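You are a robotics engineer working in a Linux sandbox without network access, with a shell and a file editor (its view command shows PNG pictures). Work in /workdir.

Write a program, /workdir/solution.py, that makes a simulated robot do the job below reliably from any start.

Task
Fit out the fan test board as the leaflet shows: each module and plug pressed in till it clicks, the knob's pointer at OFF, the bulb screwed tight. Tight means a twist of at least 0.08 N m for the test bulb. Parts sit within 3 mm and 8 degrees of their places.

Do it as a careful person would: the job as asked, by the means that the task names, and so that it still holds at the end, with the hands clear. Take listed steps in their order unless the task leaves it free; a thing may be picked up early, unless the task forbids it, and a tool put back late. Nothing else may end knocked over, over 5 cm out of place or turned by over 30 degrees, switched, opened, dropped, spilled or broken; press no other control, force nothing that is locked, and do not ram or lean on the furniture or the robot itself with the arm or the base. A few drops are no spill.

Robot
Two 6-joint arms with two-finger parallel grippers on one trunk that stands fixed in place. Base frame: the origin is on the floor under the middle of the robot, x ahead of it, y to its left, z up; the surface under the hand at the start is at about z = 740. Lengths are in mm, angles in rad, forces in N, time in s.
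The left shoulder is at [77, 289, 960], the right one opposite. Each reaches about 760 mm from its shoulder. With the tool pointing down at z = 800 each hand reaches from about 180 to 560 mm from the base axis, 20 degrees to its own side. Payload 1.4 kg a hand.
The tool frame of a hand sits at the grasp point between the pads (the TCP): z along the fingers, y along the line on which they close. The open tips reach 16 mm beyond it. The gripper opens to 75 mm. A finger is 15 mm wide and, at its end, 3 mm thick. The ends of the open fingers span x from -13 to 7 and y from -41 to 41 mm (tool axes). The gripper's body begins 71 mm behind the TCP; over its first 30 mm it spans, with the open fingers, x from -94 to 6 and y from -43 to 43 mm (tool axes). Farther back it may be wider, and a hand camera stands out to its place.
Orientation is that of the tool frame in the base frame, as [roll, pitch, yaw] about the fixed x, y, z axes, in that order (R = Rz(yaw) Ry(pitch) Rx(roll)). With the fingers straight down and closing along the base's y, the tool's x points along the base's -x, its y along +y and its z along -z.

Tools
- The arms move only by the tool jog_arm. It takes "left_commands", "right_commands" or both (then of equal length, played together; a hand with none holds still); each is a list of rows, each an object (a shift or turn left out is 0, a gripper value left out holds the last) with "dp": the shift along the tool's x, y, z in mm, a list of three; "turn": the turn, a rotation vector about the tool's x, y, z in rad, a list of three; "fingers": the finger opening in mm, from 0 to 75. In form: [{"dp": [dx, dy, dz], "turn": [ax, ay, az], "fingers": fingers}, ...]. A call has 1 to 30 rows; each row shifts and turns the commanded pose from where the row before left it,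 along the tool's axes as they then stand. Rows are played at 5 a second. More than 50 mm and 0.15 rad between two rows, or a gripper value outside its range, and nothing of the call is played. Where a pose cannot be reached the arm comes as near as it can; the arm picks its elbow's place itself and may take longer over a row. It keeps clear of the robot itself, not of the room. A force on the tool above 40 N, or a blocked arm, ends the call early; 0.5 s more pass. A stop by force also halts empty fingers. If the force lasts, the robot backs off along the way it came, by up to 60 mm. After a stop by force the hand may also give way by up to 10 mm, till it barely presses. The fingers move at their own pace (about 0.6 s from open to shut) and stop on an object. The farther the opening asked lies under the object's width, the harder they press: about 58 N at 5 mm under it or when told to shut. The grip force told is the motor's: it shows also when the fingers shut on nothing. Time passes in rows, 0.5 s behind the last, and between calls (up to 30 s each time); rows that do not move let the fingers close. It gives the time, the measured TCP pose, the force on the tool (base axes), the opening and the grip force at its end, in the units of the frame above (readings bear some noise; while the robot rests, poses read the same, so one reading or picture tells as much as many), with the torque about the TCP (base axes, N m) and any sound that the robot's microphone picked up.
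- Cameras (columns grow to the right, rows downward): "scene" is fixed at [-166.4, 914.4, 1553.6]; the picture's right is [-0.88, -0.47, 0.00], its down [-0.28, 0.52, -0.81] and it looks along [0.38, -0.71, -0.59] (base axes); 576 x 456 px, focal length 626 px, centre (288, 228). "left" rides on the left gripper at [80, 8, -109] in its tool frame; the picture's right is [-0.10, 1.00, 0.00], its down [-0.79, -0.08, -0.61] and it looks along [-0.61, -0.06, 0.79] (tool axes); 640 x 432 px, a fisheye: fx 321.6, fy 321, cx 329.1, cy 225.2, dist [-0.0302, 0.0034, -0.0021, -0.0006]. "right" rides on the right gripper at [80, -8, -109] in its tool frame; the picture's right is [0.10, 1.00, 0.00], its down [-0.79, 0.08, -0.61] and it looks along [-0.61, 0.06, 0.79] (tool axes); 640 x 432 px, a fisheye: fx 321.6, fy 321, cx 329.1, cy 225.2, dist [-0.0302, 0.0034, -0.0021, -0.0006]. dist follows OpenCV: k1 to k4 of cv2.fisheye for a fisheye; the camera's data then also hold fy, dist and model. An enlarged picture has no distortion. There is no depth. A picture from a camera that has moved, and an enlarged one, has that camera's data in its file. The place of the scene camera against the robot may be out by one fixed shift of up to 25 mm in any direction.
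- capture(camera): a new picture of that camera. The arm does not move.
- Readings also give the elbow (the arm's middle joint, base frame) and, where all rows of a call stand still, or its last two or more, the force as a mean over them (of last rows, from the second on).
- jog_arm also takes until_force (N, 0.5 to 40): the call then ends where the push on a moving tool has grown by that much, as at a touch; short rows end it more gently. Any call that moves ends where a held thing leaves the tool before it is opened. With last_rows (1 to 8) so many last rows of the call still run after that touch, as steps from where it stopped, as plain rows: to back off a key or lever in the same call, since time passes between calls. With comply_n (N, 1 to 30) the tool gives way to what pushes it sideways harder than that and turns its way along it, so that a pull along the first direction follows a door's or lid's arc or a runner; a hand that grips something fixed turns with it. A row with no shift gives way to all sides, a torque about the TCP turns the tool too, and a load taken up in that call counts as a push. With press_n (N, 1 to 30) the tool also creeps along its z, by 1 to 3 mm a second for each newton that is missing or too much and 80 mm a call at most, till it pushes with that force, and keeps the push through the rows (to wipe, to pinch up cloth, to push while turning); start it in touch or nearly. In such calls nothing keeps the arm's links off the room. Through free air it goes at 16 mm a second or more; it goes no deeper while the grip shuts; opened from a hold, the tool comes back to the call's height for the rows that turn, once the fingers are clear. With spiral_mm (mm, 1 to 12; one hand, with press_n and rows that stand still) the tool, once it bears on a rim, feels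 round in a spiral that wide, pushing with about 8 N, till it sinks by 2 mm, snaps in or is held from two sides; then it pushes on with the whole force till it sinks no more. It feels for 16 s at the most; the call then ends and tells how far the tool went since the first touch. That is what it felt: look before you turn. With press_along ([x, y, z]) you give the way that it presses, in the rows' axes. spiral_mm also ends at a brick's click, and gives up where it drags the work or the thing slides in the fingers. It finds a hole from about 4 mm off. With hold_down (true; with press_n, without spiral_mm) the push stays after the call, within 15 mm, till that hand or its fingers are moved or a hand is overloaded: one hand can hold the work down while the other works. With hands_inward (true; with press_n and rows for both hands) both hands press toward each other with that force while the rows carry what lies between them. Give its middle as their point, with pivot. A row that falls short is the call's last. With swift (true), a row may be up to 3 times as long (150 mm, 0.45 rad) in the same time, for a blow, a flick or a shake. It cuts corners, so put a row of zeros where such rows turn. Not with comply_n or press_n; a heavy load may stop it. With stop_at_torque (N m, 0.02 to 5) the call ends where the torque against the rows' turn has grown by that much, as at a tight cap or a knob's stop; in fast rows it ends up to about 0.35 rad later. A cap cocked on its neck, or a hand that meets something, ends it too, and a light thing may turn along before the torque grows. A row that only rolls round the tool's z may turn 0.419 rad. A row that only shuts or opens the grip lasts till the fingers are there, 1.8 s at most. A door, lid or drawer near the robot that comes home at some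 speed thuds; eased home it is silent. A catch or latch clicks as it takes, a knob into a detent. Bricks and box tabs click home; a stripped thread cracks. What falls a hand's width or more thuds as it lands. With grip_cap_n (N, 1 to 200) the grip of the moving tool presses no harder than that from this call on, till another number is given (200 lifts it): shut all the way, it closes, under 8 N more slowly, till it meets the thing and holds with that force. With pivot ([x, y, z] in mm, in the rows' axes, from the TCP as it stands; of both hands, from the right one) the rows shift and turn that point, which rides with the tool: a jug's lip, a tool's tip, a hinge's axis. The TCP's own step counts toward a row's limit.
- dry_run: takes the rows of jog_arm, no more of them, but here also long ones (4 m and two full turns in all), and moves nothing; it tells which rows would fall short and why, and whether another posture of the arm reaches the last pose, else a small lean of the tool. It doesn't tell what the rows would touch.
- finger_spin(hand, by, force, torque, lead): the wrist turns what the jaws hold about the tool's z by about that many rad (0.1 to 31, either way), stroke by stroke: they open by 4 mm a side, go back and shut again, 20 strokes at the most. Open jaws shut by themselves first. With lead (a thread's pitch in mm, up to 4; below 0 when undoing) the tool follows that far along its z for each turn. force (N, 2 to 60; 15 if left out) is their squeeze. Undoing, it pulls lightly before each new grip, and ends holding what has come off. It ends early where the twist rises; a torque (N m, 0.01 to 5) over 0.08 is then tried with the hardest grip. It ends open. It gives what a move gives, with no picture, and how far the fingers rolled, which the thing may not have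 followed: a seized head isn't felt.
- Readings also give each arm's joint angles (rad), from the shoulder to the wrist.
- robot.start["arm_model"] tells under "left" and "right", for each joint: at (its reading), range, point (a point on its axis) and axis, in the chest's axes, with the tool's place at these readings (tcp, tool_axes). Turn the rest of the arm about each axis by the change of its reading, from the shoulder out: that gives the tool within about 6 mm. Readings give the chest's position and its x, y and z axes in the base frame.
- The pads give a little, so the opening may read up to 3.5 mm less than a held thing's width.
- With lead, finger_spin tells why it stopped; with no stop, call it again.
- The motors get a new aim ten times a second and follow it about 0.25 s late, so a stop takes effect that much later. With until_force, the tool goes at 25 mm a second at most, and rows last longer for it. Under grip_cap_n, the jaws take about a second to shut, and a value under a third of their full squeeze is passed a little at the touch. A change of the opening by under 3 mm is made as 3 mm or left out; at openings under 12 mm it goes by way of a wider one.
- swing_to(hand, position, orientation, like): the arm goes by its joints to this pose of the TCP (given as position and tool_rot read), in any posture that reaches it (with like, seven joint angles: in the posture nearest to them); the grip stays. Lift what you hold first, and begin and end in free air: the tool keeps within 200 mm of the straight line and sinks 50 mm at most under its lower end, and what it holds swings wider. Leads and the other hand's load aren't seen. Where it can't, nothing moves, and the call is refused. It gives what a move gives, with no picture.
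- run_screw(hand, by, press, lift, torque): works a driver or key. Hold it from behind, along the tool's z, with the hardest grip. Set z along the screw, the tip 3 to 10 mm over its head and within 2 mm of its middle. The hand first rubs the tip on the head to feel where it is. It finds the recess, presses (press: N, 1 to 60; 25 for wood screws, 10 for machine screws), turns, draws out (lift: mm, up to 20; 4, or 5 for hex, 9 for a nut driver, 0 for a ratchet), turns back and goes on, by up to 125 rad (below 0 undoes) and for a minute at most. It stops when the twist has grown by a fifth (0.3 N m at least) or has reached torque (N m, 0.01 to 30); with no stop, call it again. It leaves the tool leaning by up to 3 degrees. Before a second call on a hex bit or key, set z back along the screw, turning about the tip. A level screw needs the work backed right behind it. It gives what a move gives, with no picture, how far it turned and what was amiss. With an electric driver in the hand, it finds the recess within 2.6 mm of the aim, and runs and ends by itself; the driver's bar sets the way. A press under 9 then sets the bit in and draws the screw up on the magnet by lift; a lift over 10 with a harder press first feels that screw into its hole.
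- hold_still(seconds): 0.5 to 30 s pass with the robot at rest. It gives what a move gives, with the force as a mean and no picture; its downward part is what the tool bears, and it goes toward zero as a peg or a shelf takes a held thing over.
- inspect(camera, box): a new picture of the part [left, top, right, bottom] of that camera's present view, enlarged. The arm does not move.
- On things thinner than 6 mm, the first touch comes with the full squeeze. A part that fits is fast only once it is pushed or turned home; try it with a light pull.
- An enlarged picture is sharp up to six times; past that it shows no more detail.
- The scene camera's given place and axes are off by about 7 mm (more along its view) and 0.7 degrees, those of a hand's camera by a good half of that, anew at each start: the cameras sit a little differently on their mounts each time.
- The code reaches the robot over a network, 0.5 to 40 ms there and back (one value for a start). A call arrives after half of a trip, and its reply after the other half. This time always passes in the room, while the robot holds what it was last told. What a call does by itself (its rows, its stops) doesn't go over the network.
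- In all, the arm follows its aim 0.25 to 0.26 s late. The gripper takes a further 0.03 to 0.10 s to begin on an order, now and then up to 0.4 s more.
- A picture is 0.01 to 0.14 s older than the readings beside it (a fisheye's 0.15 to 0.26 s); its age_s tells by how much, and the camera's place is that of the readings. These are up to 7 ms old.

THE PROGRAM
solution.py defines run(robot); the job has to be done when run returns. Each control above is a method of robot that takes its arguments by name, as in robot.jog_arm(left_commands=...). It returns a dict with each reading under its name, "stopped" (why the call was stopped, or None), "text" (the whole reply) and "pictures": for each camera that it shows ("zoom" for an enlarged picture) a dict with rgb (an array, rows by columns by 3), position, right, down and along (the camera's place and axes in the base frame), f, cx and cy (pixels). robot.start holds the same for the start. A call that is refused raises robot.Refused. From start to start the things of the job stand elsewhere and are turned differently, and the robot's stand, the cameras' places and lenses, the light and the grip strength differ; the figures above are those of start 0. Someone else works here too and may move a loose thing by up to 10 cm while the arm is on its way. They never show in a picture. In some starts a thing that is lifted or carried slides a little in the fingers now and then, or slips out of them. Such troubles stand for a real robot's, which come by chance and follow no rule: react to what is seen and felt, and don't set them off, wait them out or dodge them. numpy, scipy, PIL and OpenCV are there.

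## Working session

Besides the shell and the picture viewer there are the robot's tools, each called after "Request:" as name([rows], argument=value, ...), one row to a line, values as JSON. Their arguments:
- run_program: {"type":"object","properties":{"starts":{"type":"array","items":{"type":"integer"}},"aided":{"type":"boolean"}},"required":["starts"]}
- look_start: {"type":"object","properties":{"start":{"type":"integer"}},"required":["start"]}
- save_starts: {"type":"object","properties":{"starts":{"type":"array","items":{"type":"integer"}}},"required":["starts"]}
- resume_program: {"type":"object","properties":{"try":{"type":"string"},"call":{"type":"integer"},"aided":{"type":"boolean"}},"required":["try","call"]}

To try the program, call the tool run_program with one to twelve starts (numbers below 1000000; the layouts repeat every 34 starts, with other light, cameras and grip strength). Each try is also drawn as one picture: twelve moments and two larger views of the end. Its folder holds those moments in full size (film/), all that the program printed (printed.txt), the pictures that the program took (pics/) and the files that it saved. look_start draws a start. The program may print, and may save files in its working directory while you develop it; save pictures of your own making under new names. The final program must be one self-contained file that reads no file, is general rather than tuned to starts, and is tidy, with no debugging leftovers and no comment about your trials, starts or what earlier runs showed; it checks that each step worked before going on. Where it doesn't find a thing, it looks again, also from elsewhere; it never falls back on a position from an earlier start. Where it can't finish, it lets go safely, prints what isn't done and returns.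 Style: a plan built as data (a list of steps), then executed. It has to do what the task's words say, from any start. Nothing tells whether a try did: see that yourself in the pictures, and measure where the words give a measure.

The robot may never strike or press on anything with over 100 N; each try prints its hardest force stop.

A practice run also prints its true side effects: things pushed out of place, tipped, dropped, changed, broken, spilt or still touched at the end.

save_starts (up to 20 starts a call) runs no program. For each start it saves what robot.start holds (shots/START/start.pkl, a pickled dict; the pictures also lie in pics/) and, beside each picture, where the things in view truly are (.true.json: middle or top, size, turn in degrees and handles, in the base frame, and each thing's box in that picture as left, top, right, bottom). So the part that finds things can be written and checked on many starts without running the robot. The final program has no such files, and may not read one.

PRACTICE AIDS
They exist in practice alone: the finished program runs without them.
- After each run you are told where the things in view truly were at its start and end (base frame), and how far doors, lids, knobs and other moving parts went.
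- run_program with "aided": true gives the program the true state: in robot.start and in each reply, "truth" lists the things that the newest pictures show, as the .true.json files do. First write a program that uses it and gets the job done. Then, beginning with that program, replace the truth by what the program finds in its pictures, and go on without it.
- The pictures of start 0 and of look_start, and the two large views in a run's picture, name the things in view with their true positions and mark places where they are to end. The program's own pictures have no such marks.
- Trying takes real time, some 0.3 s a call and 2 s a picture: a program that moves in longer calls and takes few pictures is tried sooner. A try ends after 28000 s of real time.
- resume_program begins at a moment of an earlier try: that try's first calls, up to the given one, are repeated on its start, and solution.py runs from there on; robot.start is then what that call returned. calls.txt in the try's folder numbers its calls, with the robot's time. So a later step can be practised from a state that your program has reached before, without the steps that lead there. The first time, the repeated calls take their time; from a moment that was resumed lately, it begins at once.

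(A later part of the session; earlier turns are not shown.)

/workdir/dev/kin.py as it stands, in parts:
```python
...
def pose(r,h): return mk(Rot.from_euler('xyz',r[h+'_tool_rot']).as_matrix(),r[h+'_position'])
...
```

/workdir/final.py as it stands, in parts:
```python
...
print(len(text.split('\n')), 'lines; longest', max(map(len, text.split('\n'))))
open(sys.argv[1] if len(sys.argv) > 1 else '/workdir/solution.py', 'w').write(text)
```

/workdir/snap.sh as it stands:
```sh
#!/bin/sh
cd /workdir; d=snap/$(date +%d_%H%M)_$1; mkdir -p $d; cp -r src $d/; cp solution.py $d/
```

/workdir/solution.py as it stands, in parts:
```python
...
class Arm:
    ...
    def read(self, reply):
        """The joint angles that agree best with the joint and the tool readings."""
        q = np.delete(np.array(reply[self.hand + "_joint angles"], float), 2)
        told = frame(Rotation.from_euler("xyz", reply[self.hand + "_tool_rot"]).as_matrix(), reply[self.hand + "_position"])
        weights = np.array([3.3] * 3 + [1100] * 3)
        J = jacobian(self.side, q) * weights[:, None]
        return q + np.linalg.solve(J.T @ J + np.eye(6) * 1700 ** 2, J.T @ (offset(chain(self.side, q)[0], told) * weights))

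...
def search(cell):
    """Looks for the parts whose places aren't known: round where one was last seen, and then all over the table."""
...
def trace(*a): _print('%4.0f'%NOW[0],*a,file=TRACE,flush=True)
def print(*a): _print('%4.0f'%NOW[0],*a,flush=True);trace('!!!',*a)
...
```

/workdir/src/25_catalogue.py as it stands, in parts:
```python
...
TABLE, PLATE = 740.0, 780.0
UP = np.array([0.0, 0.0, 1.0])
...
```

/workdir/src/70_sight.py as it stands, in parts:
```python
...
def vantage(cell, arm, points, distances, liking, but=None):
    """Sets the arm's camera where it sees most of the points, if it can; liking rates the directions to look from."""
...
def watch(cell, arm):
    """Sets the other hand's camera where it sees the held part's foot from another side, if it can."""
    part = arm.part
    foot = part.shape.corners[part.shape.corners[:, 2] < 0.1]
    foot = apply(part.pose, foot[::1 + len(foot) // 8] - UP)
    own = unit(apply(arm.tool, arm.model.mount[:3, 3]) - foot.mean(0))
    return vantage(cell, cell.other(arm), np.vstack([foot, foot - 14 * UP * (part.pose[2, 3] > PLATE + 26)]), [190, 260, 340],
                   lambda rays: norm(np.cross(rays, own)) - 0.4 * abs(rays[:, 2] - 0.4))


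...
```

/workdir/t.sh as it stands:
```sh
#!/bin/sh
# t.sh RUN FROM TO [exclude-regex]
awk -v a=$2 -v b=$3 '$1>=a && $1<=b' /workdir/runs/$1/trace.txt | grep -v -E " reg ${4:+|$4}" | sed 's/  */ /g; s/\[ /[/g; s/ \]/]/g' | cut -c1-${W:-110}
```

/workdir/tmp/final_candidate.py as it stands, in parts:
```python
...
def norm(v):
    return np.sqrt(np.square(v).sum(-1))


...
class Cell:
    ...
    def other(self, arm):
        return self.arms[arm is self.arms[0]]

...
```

```bash
cd /workdir && cat > dev/_e.py <<'EOF'
from dev.ed import *
sub('src/70_sight.py','''    return vantage(cell, cell.other(arm), np.vstack([foot, foot - 14 * UP * (part.pose[2, 3] > PLATE + 26)]), [190, 260, 340],
                   lambda rays: norm(np.cross(rays, own)) - 0.4 * abs(rays[:, 2] - 0.4))
''','''    points = np.vstack([foot, foot - 14 * UP * (part.pose[2, 3] > PLATE + 26)])
    return any(vantage(cell, cell.other(arm), points, distances, lambda rays: norm(np.cross(rays, own)) - 0.4 * abs(rays[:, 2] - 0.4))
               for distances in ([190, 260, 340], [420, 500]))
''')
EOF
python3 -m dev._e; python3 -m dev.w5 042_start63 1231.2 | tail -n 3; ./t.sh 042_start85 1340 1530 | grep -v "reg " | cut -c1-110; for p in "63 959" "73 997" "75 1278" "76 756" "85 800"; do set -- $p; echo "== $1"; ./t.sh 042_start$1 $(($2-28)) $(($2+22)) | grep -v "reg " | cut -c1-110; done
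```

```text
goal [  4.18  38.55  79.61  54.21  31.48 -82.46] [ 495.97 -143.33  909.93] [38.85 40.  ]
vantage 1.59 right [-0.   -0.98  0.22] 420.0
True
1351 vantage 0.99 right [-0. -0.9 0.4] 260.0
1351 held 0.70 shown 0.61 [-0.5 0.1 0.8 0.4 0.3 1.2] 
1351 seen [-1.8 1.3 11.6 0.7 -0. -1.2]
1354 settled 0.9 [-0.2 0.4 -0.5 0.2 -0.3 -0.]
1354 held 0.69 shown 0.60 [0.2 0. -0. 1.5 0.3 1.7] 
1354 seen [-0.8 1.1 -1.2 0.6 -0.1 -2.3]
1358 settled 1.0 [-0.3 0.5 -1. 0.7 0.7 -0.2]
1361 leaned [0.2 -0.4 -1.2 0.7 1.1 -0.2]
1363 leaned [-1.8 -2.5 -1.9 0.6 1.2 -0.5]
1364 held 0.71 shown 0.55 [-0.3 0.1 0.2 -0.3 -0.2 -0.2] 
1364 missed [0.2 -0.2 -1.1 0.7 0.9 0.2]
1366 held 0.69 shown 0.60 [0.5 -0. -0.5 0.3 0.2 0.4] 
1366 seen [-1.1 0.9 -0.7 0.7 0.8 -0.3]
1371 settled 3.0 [0.7 0.1 -1.3 0.4 0.6 -0.2]
1371 held 0.74 shown 0.60 [-0.2 0.1 0.4 0.8 0. 1.] 
1371 seen [0.3 0.7 -2.1 0.6 0.6 -1.4]
1374 settled 0.8 [0.8 -0.2 1.8 0.2 0.6 -0.2]
1377 leaned [2.1 0. -1.3 1.1 0.7 -0.3]
1379 leaned [1.1 -1. -1.3 0.9 0.9 -0.4]
1380 held 0.72 shown 0.60 [0.3 -0. -0.5 0.7 -0.1 1.2] 
1380 missed [4.1 1.5 0. 0.8 0.4 -1.4]
1382 held 0.68 shown 0.69 [-0.2 0.1 0.3 -1.4 0. -1.7] 
1382 seen [7.4 -0.7 8.7 0.5 -0.3 0.8]
1387 settled 0.4 [-0.3 0.1 -0.8 -0.2 0.3 -0.]
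1387 held 0.70 shown 0.60 [-0.1 -0. 0.3 -0. 0.1 -0.2] 
1387 seen [-0.4 -0.2 -1.1 -0. 0.3 0.1]
1390 settled 0.9 [-0. 0.3 -1.3 0.1 0.2 0.1]
1394 leaned [-0.6 0.6 0.2 0.6 0.3 0.]
1395 leaned [-2.3 -0.5 -0.1 0.5 0.5 -0.3]
1396 held 0.68 shown 0.61 [0.2 0.2 -0.9 -0.8 -0.6 -1.] 
1396 missed [-0.5 2.2 0.6 0.1 0.4 1.5]
1398 held 0.68 shown 0.61 [-0.2 0. 0.9 -0.3 0.6 -0.2] 
1398 seen [2.8 -0.4 8.3 0.3 -0.3 1.7]
1402 settled 0.8 [0.2 0. -0.4 0. -0.3 0.1]
1402 held 0.63 shown 0.61 [-0.6 0.2 1.2 -2. 0.2 -2.9] 
1402 seen [-0.4 -1.4 -1.5 0.3 -0.1 3.5]
1409 settled 1.0 [-0.5 0.2 -0.6 0.4 -0. 0.1]
1409 held 0.52 shown 0.62 [0.2 0.3 0.1 -1.3 0.5 -1.6] 
1409 seen [-0.6 0.1 -1. 0.9 -0.2 2.1]
1414 settled 1.7 [-0.7 0.7 -0.8 -0.2 -0.5 0.2]
1414 held 0.53 shown 0.60 [-0.1 -0.2 0.3 -1.4 -0. -1.6] 
1414 seen [-0.8 1.1 -0.8 -0.3 -0.5 2.4]
1421 settled 1.8 [0.1 -0.4 -1.2 -1.2 -0.9 0.]
1421 held 0.47 shown 0.69 [-0.1 0. 1.3 0.1 0.7 -1.2] 
1421 seen [-0.8 -2. -2.8 -0.3 -0.3 0.9]
1427 settled 6.3 [-2.7 1.2 -1.8 -0.6 -0.4 0.1]
1427 held 0.49 shown 0.68 [-0.1 0.1 -0.3 -0.3 -0.3 -1.1] 
1427 seen [-2. 1.1 -1.4 -0.8 0. 1.1]
1433 settled 3.7 [-0.7 1.5 -1. -0.8 -0.7 0.2]
1433 held 0.48 shown 0.68 [0.5 -0.2 -0.1 3. 0.4 3.6] 
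1433 seen [-1.1 1.8 -1.2 -0.3 -0.9 -4.5]
1443 settled 5.3 [2. -1.4 0.7 -0.7 -0.3 0.1]
1443 held 0.53 shown 0.70 [-0.5 -0.1 0.8 4.3 0. 5.3] 
1443 seen [1.3 -1.5 0.4 -0.5 -0.3 -6.7]
1454 settled 1.7 [-0.8 0.4 -0.7 0.5 0.2 -0.]
1454 held 0.60 shown 0.71 [-0.6 -0.2 0.4 -1.2 -0.5 -1.2] 
1454 seen [-0. -0.3 -0. -0.1 -0. 1.7]
1456 settled 0.7 [0.2 0.1 -0.3 -0.1 -0.8 0.2]
1459 leaned [1. 2.3 -2. 0.7 -0.6 0.4]
1461 leaned [-0.7 0.3 -2.2 0.7 -0.5 0.2]
1462 held 0.60 shown 0.68 [-0.2 0.1 0.2 -1.5 -0.3 -1.9] 
1462 missed [1.4 2.8 -2.1 0.6 -0.7 3.]
1464 held 0.60 shown 0.72 [-0.1 0.1 0.5 -1.3 0.3 -1.4] 
1464 seen [0.8 2.9 -0.5 0.9 -0.7 4.8]
1469 settled 0.9 [-0.4 0.6 -2.1 0.5 -0.2 0.2]
1469 held 0.55 shown 0.69 [0.7 0.1 -1.1 0.5 0.1 0.3] 
1469 seen [-0.1 1. -1.5 0.6 0. -0.4]
1471 settled 0.8 [-0.6 0.3 -1.2 0.4 0.2 -0.5]
1474 leaned [2.3 4.1 -2.3 1.7 -0.2 -0.3]
1476 leaned [1.2 3.1 -2.8 1.6 -0.1 -0.4]
1480 F 13 [2.3 -1.3 10. -0.9 -0.6 -0.] -1 
1481 F 20 [0.4 -3.4 9.9 -0.8 -0.5 -0.3] -1 
1484 !!! capacitor: the capacitor is caught on the rim
1486 carry ['enter 3.6']
1488 vantage 2.15 right [-0. -0.9 0.4] 260.0
1490 held 0.76 shown 0.70 [1.3 -1.1 -3.4 1. -1.7 2.8] 
1490 seen [2.7 2.4 52.4 -2.6 -1.6 -2.7]
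1496 settled 0.3 [0. 0.2 -0.5 0. -0.2 0.]
1496 held 0.70 shown 0.57 [-0.2 0.1 0.2 0.7 -0.1 0.8] 
1496 seen [0.7 0.4 -0.1 0. -0.3 -0.9]
1501 settled 0.9 [0.6 -0.4 0.9 -0.1 0.1 -0.3]
1504 leaned [0.8 -1.9 -0.2 0.3 0.2 -0.5]
1506 leaned [0.8 -1.1 0.2 0. 0.5 -0.4]
1506 held 0.73 shown 0.56 [0.1 -0. -0.3 0.7 -0.1 1.] 
1506 missed [1.5 -0.3 0. 0.2 0.2 -1.5]
1508 held 0.72 shown 0.57 [0.1 -0. -0. -0.4 0.1 -0.6] 
1508 seen [-0.6 1.1 -1.5 0.4 0.4 -0.7]
1511 settled 0.4 [-0.3 -0. -0.4 0.2 0.6 -0.2]
1514 leaned [-1. -1.3 -1. 0.4 0.9 -0.3]
1516 leaned [-2.6 -1.2 -5.4 0.5 1.1 -0.4]
1519 F 13 [-0.9 0.6 6.4 -0.1 0.2 -0.1] -1 
1521 F 20 [-0.3 0.3 4.2 -0.1 0.3 -0.1] -1 
1523 F 25 [-3.5 -2.7 -0.4 0.1 0.4 -0.6] 0 
== 63
 936 stroke 20 [0. 0.3 0.2 0.1 0. -0.2] 0
 939 stroke 40 [-0. 0.4 0.4 0.3 -0.1 0.1] 0
 942 stroke 60 [0.3 0.1 -0.2 0.2 -0. 0.1] 0
 945 stroke 80 [0.5 0.1 0.3 0. -0.3 0.] 0
 951 in seat 0.84 shown 0.82 [-0.3 -0. 0.6 -0.8 1.5 0.]
 959 at grip [-1.2 0.3 -4.6 0.3 0.7 -0.1] 58.6 44.0
 959 !!! bulb: the fingers can't get round the bulb
 964 in seat 0.72 shown 0.82 [0.1 0.1 1.5 -0.2 -0.1 0.]
 969 at grip [-0.4 0.7 -0.2 0.1 -0.2 -0.] 59.4 44.0
 974 stroke 20 [-0.5 -0.6 0. 0.1 -0.1 -0.1] 0
 977 stroke 40 [-0.6 -0.4 -0.3 0.1 -0.1 0.1] 0
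 980 stroke 60 [-1. -0.3 -0.1 0.1 0. 0.] 0
== 73
 970 at grip [0.8 -1. 0.6 0. -0.2 -0.2] 58.6 44.0
 974 stroke 20 [0.3 -0.3 0.3 -0. -0.1 -0.4] 0
 978 stroke 40 [0.4 -0.4 -0.1 -0.1 0. 0.1] 0
 980 stroke 60 [0. -0.1 -0.2 -0.3 -0.1 0.4] 0
 983 stroke 80 [1. -1.7 -0.3 -0.6 -0.1 0.1] 0
 989 in seat 0.66 shown 0.68 [-0.1 -0. -1. -0.3 0.6 0.]
 997 at grip [3.3 -0.9 5.5 -0.1 -0.7 -0.] 58.6 44.0
 997 !!! bulb: the fingers can't get round the bulb
1002 in seat 0.77 shown 0.86 [0. 0. 0.9 0.3 -1.1 0.]
1006 at grip [0.2 0.9 0.4 0. 0. 0.] 59.4 44.0
1015 stroke 20 [2.6 -0.8 -0.2 -0.3 -0.4 0.7] 0
1019 in seat 0.66 shown 0.82 [-0.2 -0. -0.7 -0.4 0.8 0.]
== 75
1255 stroke 20 [-0.3 -0.8 0.6 0. -0. 0.] 0
1258 stroke 40 [-0.6 -0.3 0.1 -0.2 -0.1 -0.1] 0
1261 stroke 60 [-0.7 -0.5 0.2 0.1 0.2 -0.1] 0
1264 stroke 80 [-0.9 0.6 -0.2 0.3 0.3 0.] 0
1270 in seat 0.73 shown 0.78 [-0.3 0. 1.6 -0.2 1.4 -0.]
1278 at grip [-1.8 -0.3 -5.6 -0.3 0.8 -0.3] 58.5 44.0
1278 !!! bulb: the fingers can't get round the bulb
1282 in seat 0.70 shown 0.80 [-0.1 -0.3 2. -0.8 0.2 -0.]
1286 at grip [0.1 0.9 0.3 -0. -0.3 -0.] 59.5 44.0
1291 stroke 20 [0. -0.1 -0. 0.2 -0.3 0.3] 0
1294 stroke 40 [-0.3 -0.1 -0.3 0.2 0.2 0.] 0
1297 stroke 60 [-0.4 0.3 -0.1 0.1 0.1 -0.] 0
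1300 stroke 80 [-0.6 1. -0.2 0.3 0.2 -0.1] 0
== 76
 728 at grip [-0.1 0.5 -1.3 0.1 0.2 0.1] 58.3 44.0
 742 stroke 80 [-0.8 -1.2 0. -0.2 0.1 0.1] 0
 748 in seat 0.79 shown 0.81 [-0.3 -0.1 4.4 -0.3 1.4 -0.]
 756 at grip [-0.8 0.3 -4.3 -0.1 0.6 -0.] 58.6 44.0
 756 !!! bulb: the fingers can't get round the bulb
 761 in seat 0.71 shown 0.82 [0.1 0.1 5.3 -0.2 -0.6 0.]
 765 at grip [-0.1 0.5 -0.5 -0.1 0.1 0.] 59.7 44.0
 775 stroke 80 [-0.8 -0.8 -0.5 -0.1 0.5 0.2] 0
== 85
 773 in seat 0.79 shown 0.82 [-0. 0. 6.1 0.1 0.3 0.]
 777 at grip [0.1 0.6 1. 0. -0.2 0.1] 58.5 44.0
 787 stroke 80 [-1. 0. -0.7 0.2 0.2 0.1] 0
 793 in seat 0.79 shown 0.82 [-0.1 0. 5.2 0.1 0.5 -0.]
 800 at grip [-0.7 0.5 -4. 0.5 0.6 -0.] 58.3 44.0
 800 !!! bulb: the fingers can't get round the bulb
 805 in seat 0.68 shown 0.82 [0.1 -0. 5. -0.1 0.1 -0.]
 809 at grip [-0.3 0.3 0.1 0. -0.1 0.] 60.4 44.0
 820 stroke 80 [-0.7 -0.3 -1.2 0. 0.3 0.1] 0
```

```bash
cd /workdir && python3 final.py && python3 -m py_compile solution.py && ./snap.sh final1 && cp solution.py tmp/final1.py && python3 - <<'EOF'
import ast
t=ast.parse(open('/workdir/solution.py').read())
import re
for n in ast.walk(t):
    if isinstance(n,(ast.FunctionDef,ast.ClassDef,ast.Module)) and ast.get_docstring(n):
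        d=ast.get_docstring(n)
        if re.search(r'\b(start|starts|run|runs|tr(y|ies|ial|ials)|seed|layout|earlier|before|usually|debug)\b',d): print(getattr(n,'name','module'),':',d.replace('\n',' ')[:230])
print([ast.unparse(n)[:90] for n in ast.walk(t) if isinstance(n,ast.Call) and getattr(n.func,'id','')=='print'])
EOF
head -n 36 solution.py
```

```text
unused top []
unused methods Shape []
unused methods Thing []
unused methods View []
unused methods Calibration []
unused methods Trouble []
unused methods Arm []
unused methods Cell []
unused methods Prospects []
attrs never read []
2518 lines; longest 158
find_parts : Looks in the views for parts of these kinds, among all that the known things don't account for.  Of two finds in one place, the later one ousts the earlier if it is clearly better. Ghosts are places that have misled before.
way_up : The steepest way up that runs along the pads.
hover : Brings a hand, open, to where it starts for a grip.
enter : Lines the held part up over its seat and starts it in.
screw_tight : Turns the bulb that is in its holder till it goes no deeper and has twice borne a tight twist.  The grip is light, so that the fingers slip before the holder comes loose, and grows only if they slip too soon.
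take_stock : Adds the missing parts that show in the views with at least so much credit: first as they usually lie, then in any way.
perform : Sees one step through, move by move, and starts afresh from wherever things are after a trouble.
["print('All parts are fitted.')", 'print(f"Stopped: {trouble}. Not done: {\', \'.join((step.kind for step in PLAN[len(cell.fitt', "print(f'{step.kind}: {trouble}')"]
"""Fits out the fan test board.

PLAN lists the parts in the leaflet's order. The hand cameras first calibrate both arms on the board and find the parts on the table.
Each step is then seen through move by move: pick the part up, pass it to the other hand or grip it anew if need be, steer it into its
place by sight, and press it till it clicks or screw it till it is tight. Every move is checked, and after a trouble the step goes on
from wherever things are. Poses are 4 x 4 matrices in the base frame; lengths are in mm.
"""
import math
from collections import Counter, namedtuple
from contextlib import suppress
from functools import cache, cached_property, partial
from itertools import product

import cv2
import numpy as np
from scipy.sparse.csgraph import dijkstra
from scipy.spatial import ConvexHull
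from scipy.spatial.distance import cdist
from scipy.spatial.transform import Rotation

cv2.setNumThreads(1)
OPPONENT = np.array([[0.33, 0.34, 0.33], [1.2, -1.2, 0], [-0.7, -0.7, 1.4]], np.float32)

# The leaflet's order: each part's kind, its place on the board, how high its foot ends above the plate, and how deep it goes in.
Step = namedtuple("Step", "kind x y z depth")
PLAN = [Step("bulb holder", -104, 35, -16, 16), Step("capacitor socket", -24, 35, -16, 16),
        Step("two-pin socket", 52, 35, -16, 16), Step("three-pin socket", 116, 35, -16, 16),
        Step("main switch", -116, -35, -16, 16), Step("fuse base", -80, -35, -16, 16), Step("pilot lamp", -44, -35, -16, 16),
        Step("rocker switch", -4, -35, -16, 16), Step("rocker switch", 27, -35, -16, 16), Step("rocker switch", 58, -35, -16, 16),
        Step("fan regulator", 116, -35, -16, 16),
        Step("bulb", -104, 35, 11, 14),
        Step("fuse carrier", -80, -35, -2, 13), Step("knob", 116, -35, 11.5, 10.5),
        Step("capacitor", -43, 35, -1, 12), Step("capacitor", -5, 35, -1, 12),
        Step("neon tester", 52, 35, -5.2, 16.2), Step("three-pin plug", 116, 35, -5.3, 16.3)]
```

```bash
cd /workdir && cat src/45_room.py; sed -n 76,114p src/25_catalogue.py
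```

```text
# ---------------------------------------------------------------- what is in the way

def block(x, y, z):
    return Shape([prism(rect(x[1] - x[0], y[1] - y[0], sum(x) / 2, sum(y) / 2), *z)], spacing=1e4)


SHOULDERS = [lathe([(62, 880), (62, 985), (25, 1022)], 60, y, 12) for y in (-300, 300)]
BEAM = Thing("beam", np.eye(4), Shape([prism(rect(342, 1040, -29, 0), 700, 893), *SHOULDERS], spacing=1e4), 22)
LEAFLET = Shape([[np.c_[np.full(3, x), [(150, 0), (340, 0), (315, 252)]] for x in (-208, 212)]], spacing=1e4)
NEIGHBOURS = [((-900, -428), (-200, 140), (0, 60)), ((-900, -445), (140, 380), (0, 260)), ((-430, -366), (-82, -4), (0, 40)),
              ((-423, -359), (48, 112), (0, 47)), ((-405, -377), (66, 94), (0, 142)), ((-400, -357), (-155, -129), (0, 20))]
TABLE_LOW, TABLE_HIGH = np.array([-420, -255]), np.array([520, 380])


def furniture(board):
    """The work place that the board is screwed to, with the next work place to its left."""
    bench = board @ shift(z=TABLE - PLATE)
    return [BEAM, Thing("table", bench, block((-1000, 560), (-262, 420), (-50, 0))),
            Thing("wall", bench, block((TABLE_HIGH[0], 900), (-1000, 600), (-50, 900)), 2),
            Thing("leaflet", bench, LEAFLET, 4), Thing("board", board, BOARD_BOX),
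            Thing("brackets", bench, block((-162, 178), (-12, 12), (0, 7))),
            *[Thing("neighbour", bench, block(*box), 3) for box in NEIGHBOURS]]


def on_table(board, point, margin):
    place = apply(inv(board), point)[:2]
    return (place > TABLE_LOW - margin).all() and (place < TABLE_HIGH + margin).all()


def clearance(centres, radii, things, far=40.0):
    """For each set of balls, how near it comes to the things; far at the most."""
    flat = centres.reshape(-1, 3)
    radii = np.broadcast_to(radii, centres.shape[:-1]).ravel()
    gaps = np.full(len(flat), far)
    for thing in things:
        shape = thing.shape
        index = np.flatnonzero(norm(flat - thing.middle) < shape.radius + radii + far + thing.pad)
        local = apply(inv(thing.pose), flat[index])
        rough = norm(np.maximum(abs(local - shape.centre) - (shape.high - shape.centre), 0)) - radii[index] - thing.pad
        near = rough < gaps[index]
        if near.any():
            index = index[near]
            fine = shape.distance(local[near]) - radii[index] - thing.pad
            gaps[index] = np.minimum(gaps[index], np.where(rough[near] > -radii[index] - thing.pad, np.maximum(fine, rough[near]), fine))
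    return gaps.reshape(centres.shape[:-1]).min(-1)


def apart(centres, radii, other_centres, other_radii):
    """For each set of balls, how near it comes to another set; only every few of the fingers' points count."""
    mine, theirs = ((r > 0) | (np.arange(len(r)) % 7 == 0) for r in (radii, other_radii))
    distances = cdist(centres[..., mine, :].reshape(-1, 3), other_centres[theirs]) - np.maximum(other_radii[theirs], 8)
    return (distances.min(1).reshape(*centres.shape[:-2], -1) - np.maximum(radii[mine], 8)).min(-1)



# Each kind's colour (hue against the white plate, then brightness against the table), and the number of
# turns about its axis that leave it the same (0: any turn).
WHITE, CREAM, BLACK = (0.97, 0.99, 1.04, 1.45), (1.03, 1.02, 0.95, 1.33), (0.95, 0.98, 1.07, 0.45)
LOOKS = {"bulb holder": (BLACK, 2), "capacitor socket": ((0.57, 0.87, 1.56, 0.9), 2),
         "two-pin socket": ((0.93, 0.98, 1.09, 0.98), 2), "three-pin socket": (CREAM, 1),
         "main switch": ((1.55, 0.71, 0.74, 0.72), 2), "fuse base": ((1.22, 0.91, 0.87, 0.57), 2),
         "pilot lamp": ((0.65, 1.46, 0.89, 0.72), 2), "rocker switch": (WHITE, 2), "fan regulator": (WHITE, 1),
         "bulb": (WHITE, 0), "fuse carrier": (CREAM, 2), "knob": (BLACK, 1), "capacitor": (WHITE, 2),
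         "neon tester": ((1.55, 0.9, 0.55, 0.8), 2), "three-pin plug": ((1.36, 1.13, 0.51, 0.9), 1)}
TABLE_HUE = np.array([1.115, 1.02, 0.865])
ROUND = ("bulb", "knob", "capacitor")
LOOSE = (*ROUND, "fuse carrier", "neon tester", "three-pin plug")


def likenesses(kind):
    """The turns about its axis that leave a part's outer form the same."""
    return rz(np.arange(0, 2 * np.pi, 0.1 if kind in ROUND else 2 * np.pi / LOOKS[kind][1]))


def stood(shape, R, place=(0, 0, 0)):
    """The pose of a shape that is turned by R and stands with its middle over a place."""
    return frame(R, place - np.r_[R[:2] @ shape.centre, (shape.corners @ R[2]).min()])


@cache
def rests(kind, leaning=False):
    """The poses in which a part can lie on a level top, or else lean on something; upright comes first."""
    shape, downs = SHAPES[kind], [-UP]
    planes = ConvexHull(shape.corners - shape.heart).equations
    planes = planes[np.argsort(-planes[:, 3])]
    tipped = [(planes[:, :3] @ R @ (shape.corners - shape.heart).T).max(1) for R in turn(0.12 * unit(grid(*[[-1, 0, 1]] * 3)))]
    all_round = rz(2.4 * np.arange(600)) @ ry(np.arccos(np.linspace(-1, 1, 600))) @ UP
    for down in [*planes[np.min(tipped, 0) + planes[:, 3] > -0.02, :3], *all_round[:600 * leaning]]:
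        if (likenesses(kind) @ down @ np.transpose(downs)).max() < (0.955 if leaning else 0.9):
            downs.append(down)
    return [stood(shape, R) for R in [np.eye(3)] + [ry(np.pi - math.acos(min(down[2], 1))) @ rz(-heading(down)) for down in downs[1:]]]
```

```bash
cd /workdir && grep -n "OPPONENT" src/*.py | cut -c1-140; head -n 8 src/30_vision.py; cat > dev/_e.py <<'EOF'
from dev.ed import *
sub('src/47_find.py','Ghosts are places that have misled before.','Ghosts are places where a part was sought in vain.')
line='OPPONENT = np.array([[0.33, 0.34, 0.33], [1.2, -1.2, 0], [-0.7, -0.7, 1.4]], np.float32)\n'
sub('src/00_head.py',line,'')
s=open('src/30_vision.py').read();head,rest=s.split('\n\n',1)
open('src/30_vision.py','w').write(head+'\n\n'+line+('\n\n' if rest.startswith(('class','def')) else '')+rest)
EOF
python3 -m dev._e; head -n 8 src/30_vision.py; python3 final.py | tail -n 2 && python3 -c "import solution" && ./snap.sh final1 && cp solution.py tmp/final1.py; sed -n 17,26p solution.py | cut -c1-120; grep -c "trace(" solution.py
```

```text
src/00_head.py:15:OPPONENT = np.array([[0.33, 0.34, 0.33], [1.2, -1.2, 0], [-0.7, -0.7, 1.4]], np.float32)
src/30_vision.py:20:                self.levels[k] = cv2.transform(smooth, OPPONENT)
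# ---------------------------------------------------------------- fitting shapes to pictures

class View:
    """An undistorted picture with its camera's pose and the things that may hide part of it."""

    def __init__(self, picture, camera, hand, white):
        self.rgb, self.f, self.white = picture["rgb"], picture["f"], np.float32(white)
        self.middle = np.array([picture["cx"], picture["cy"]]) - 0.5
# ---------------------------------------------------------------- fitting shapes to pictures

OPPONENT = np.array([[0.33, 0.34, 0.33], [1.2, -1.2, 0], [-0.7, -0.7, 1.4]], np.float32)


class View:
    """An undistorted picture with its camera's pose and the things that may hide part of it."""

attrs never read []
2520 lines; longest 158
from scipy.spatial import ConvexHull
from scipy.spatial.distance import cdist
from scipy.spatial.transform import Rotation

cv2.setNumThreads(1)

# The leaflet's order: each part's kind, its place on the board, how high its foot ends above the plate, and how deep it
Step = namedtuple("Step", "kind x y z depth")
PLAN = [Step("bulb holder", -104, 35, -16, 16), Step("capacitor socket", -24, 35, -16, 16),
        Step("two-pin socket", 52, 35, -16, 16), Step("three-pin socket", 116, 35, -16, 16),
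0
```

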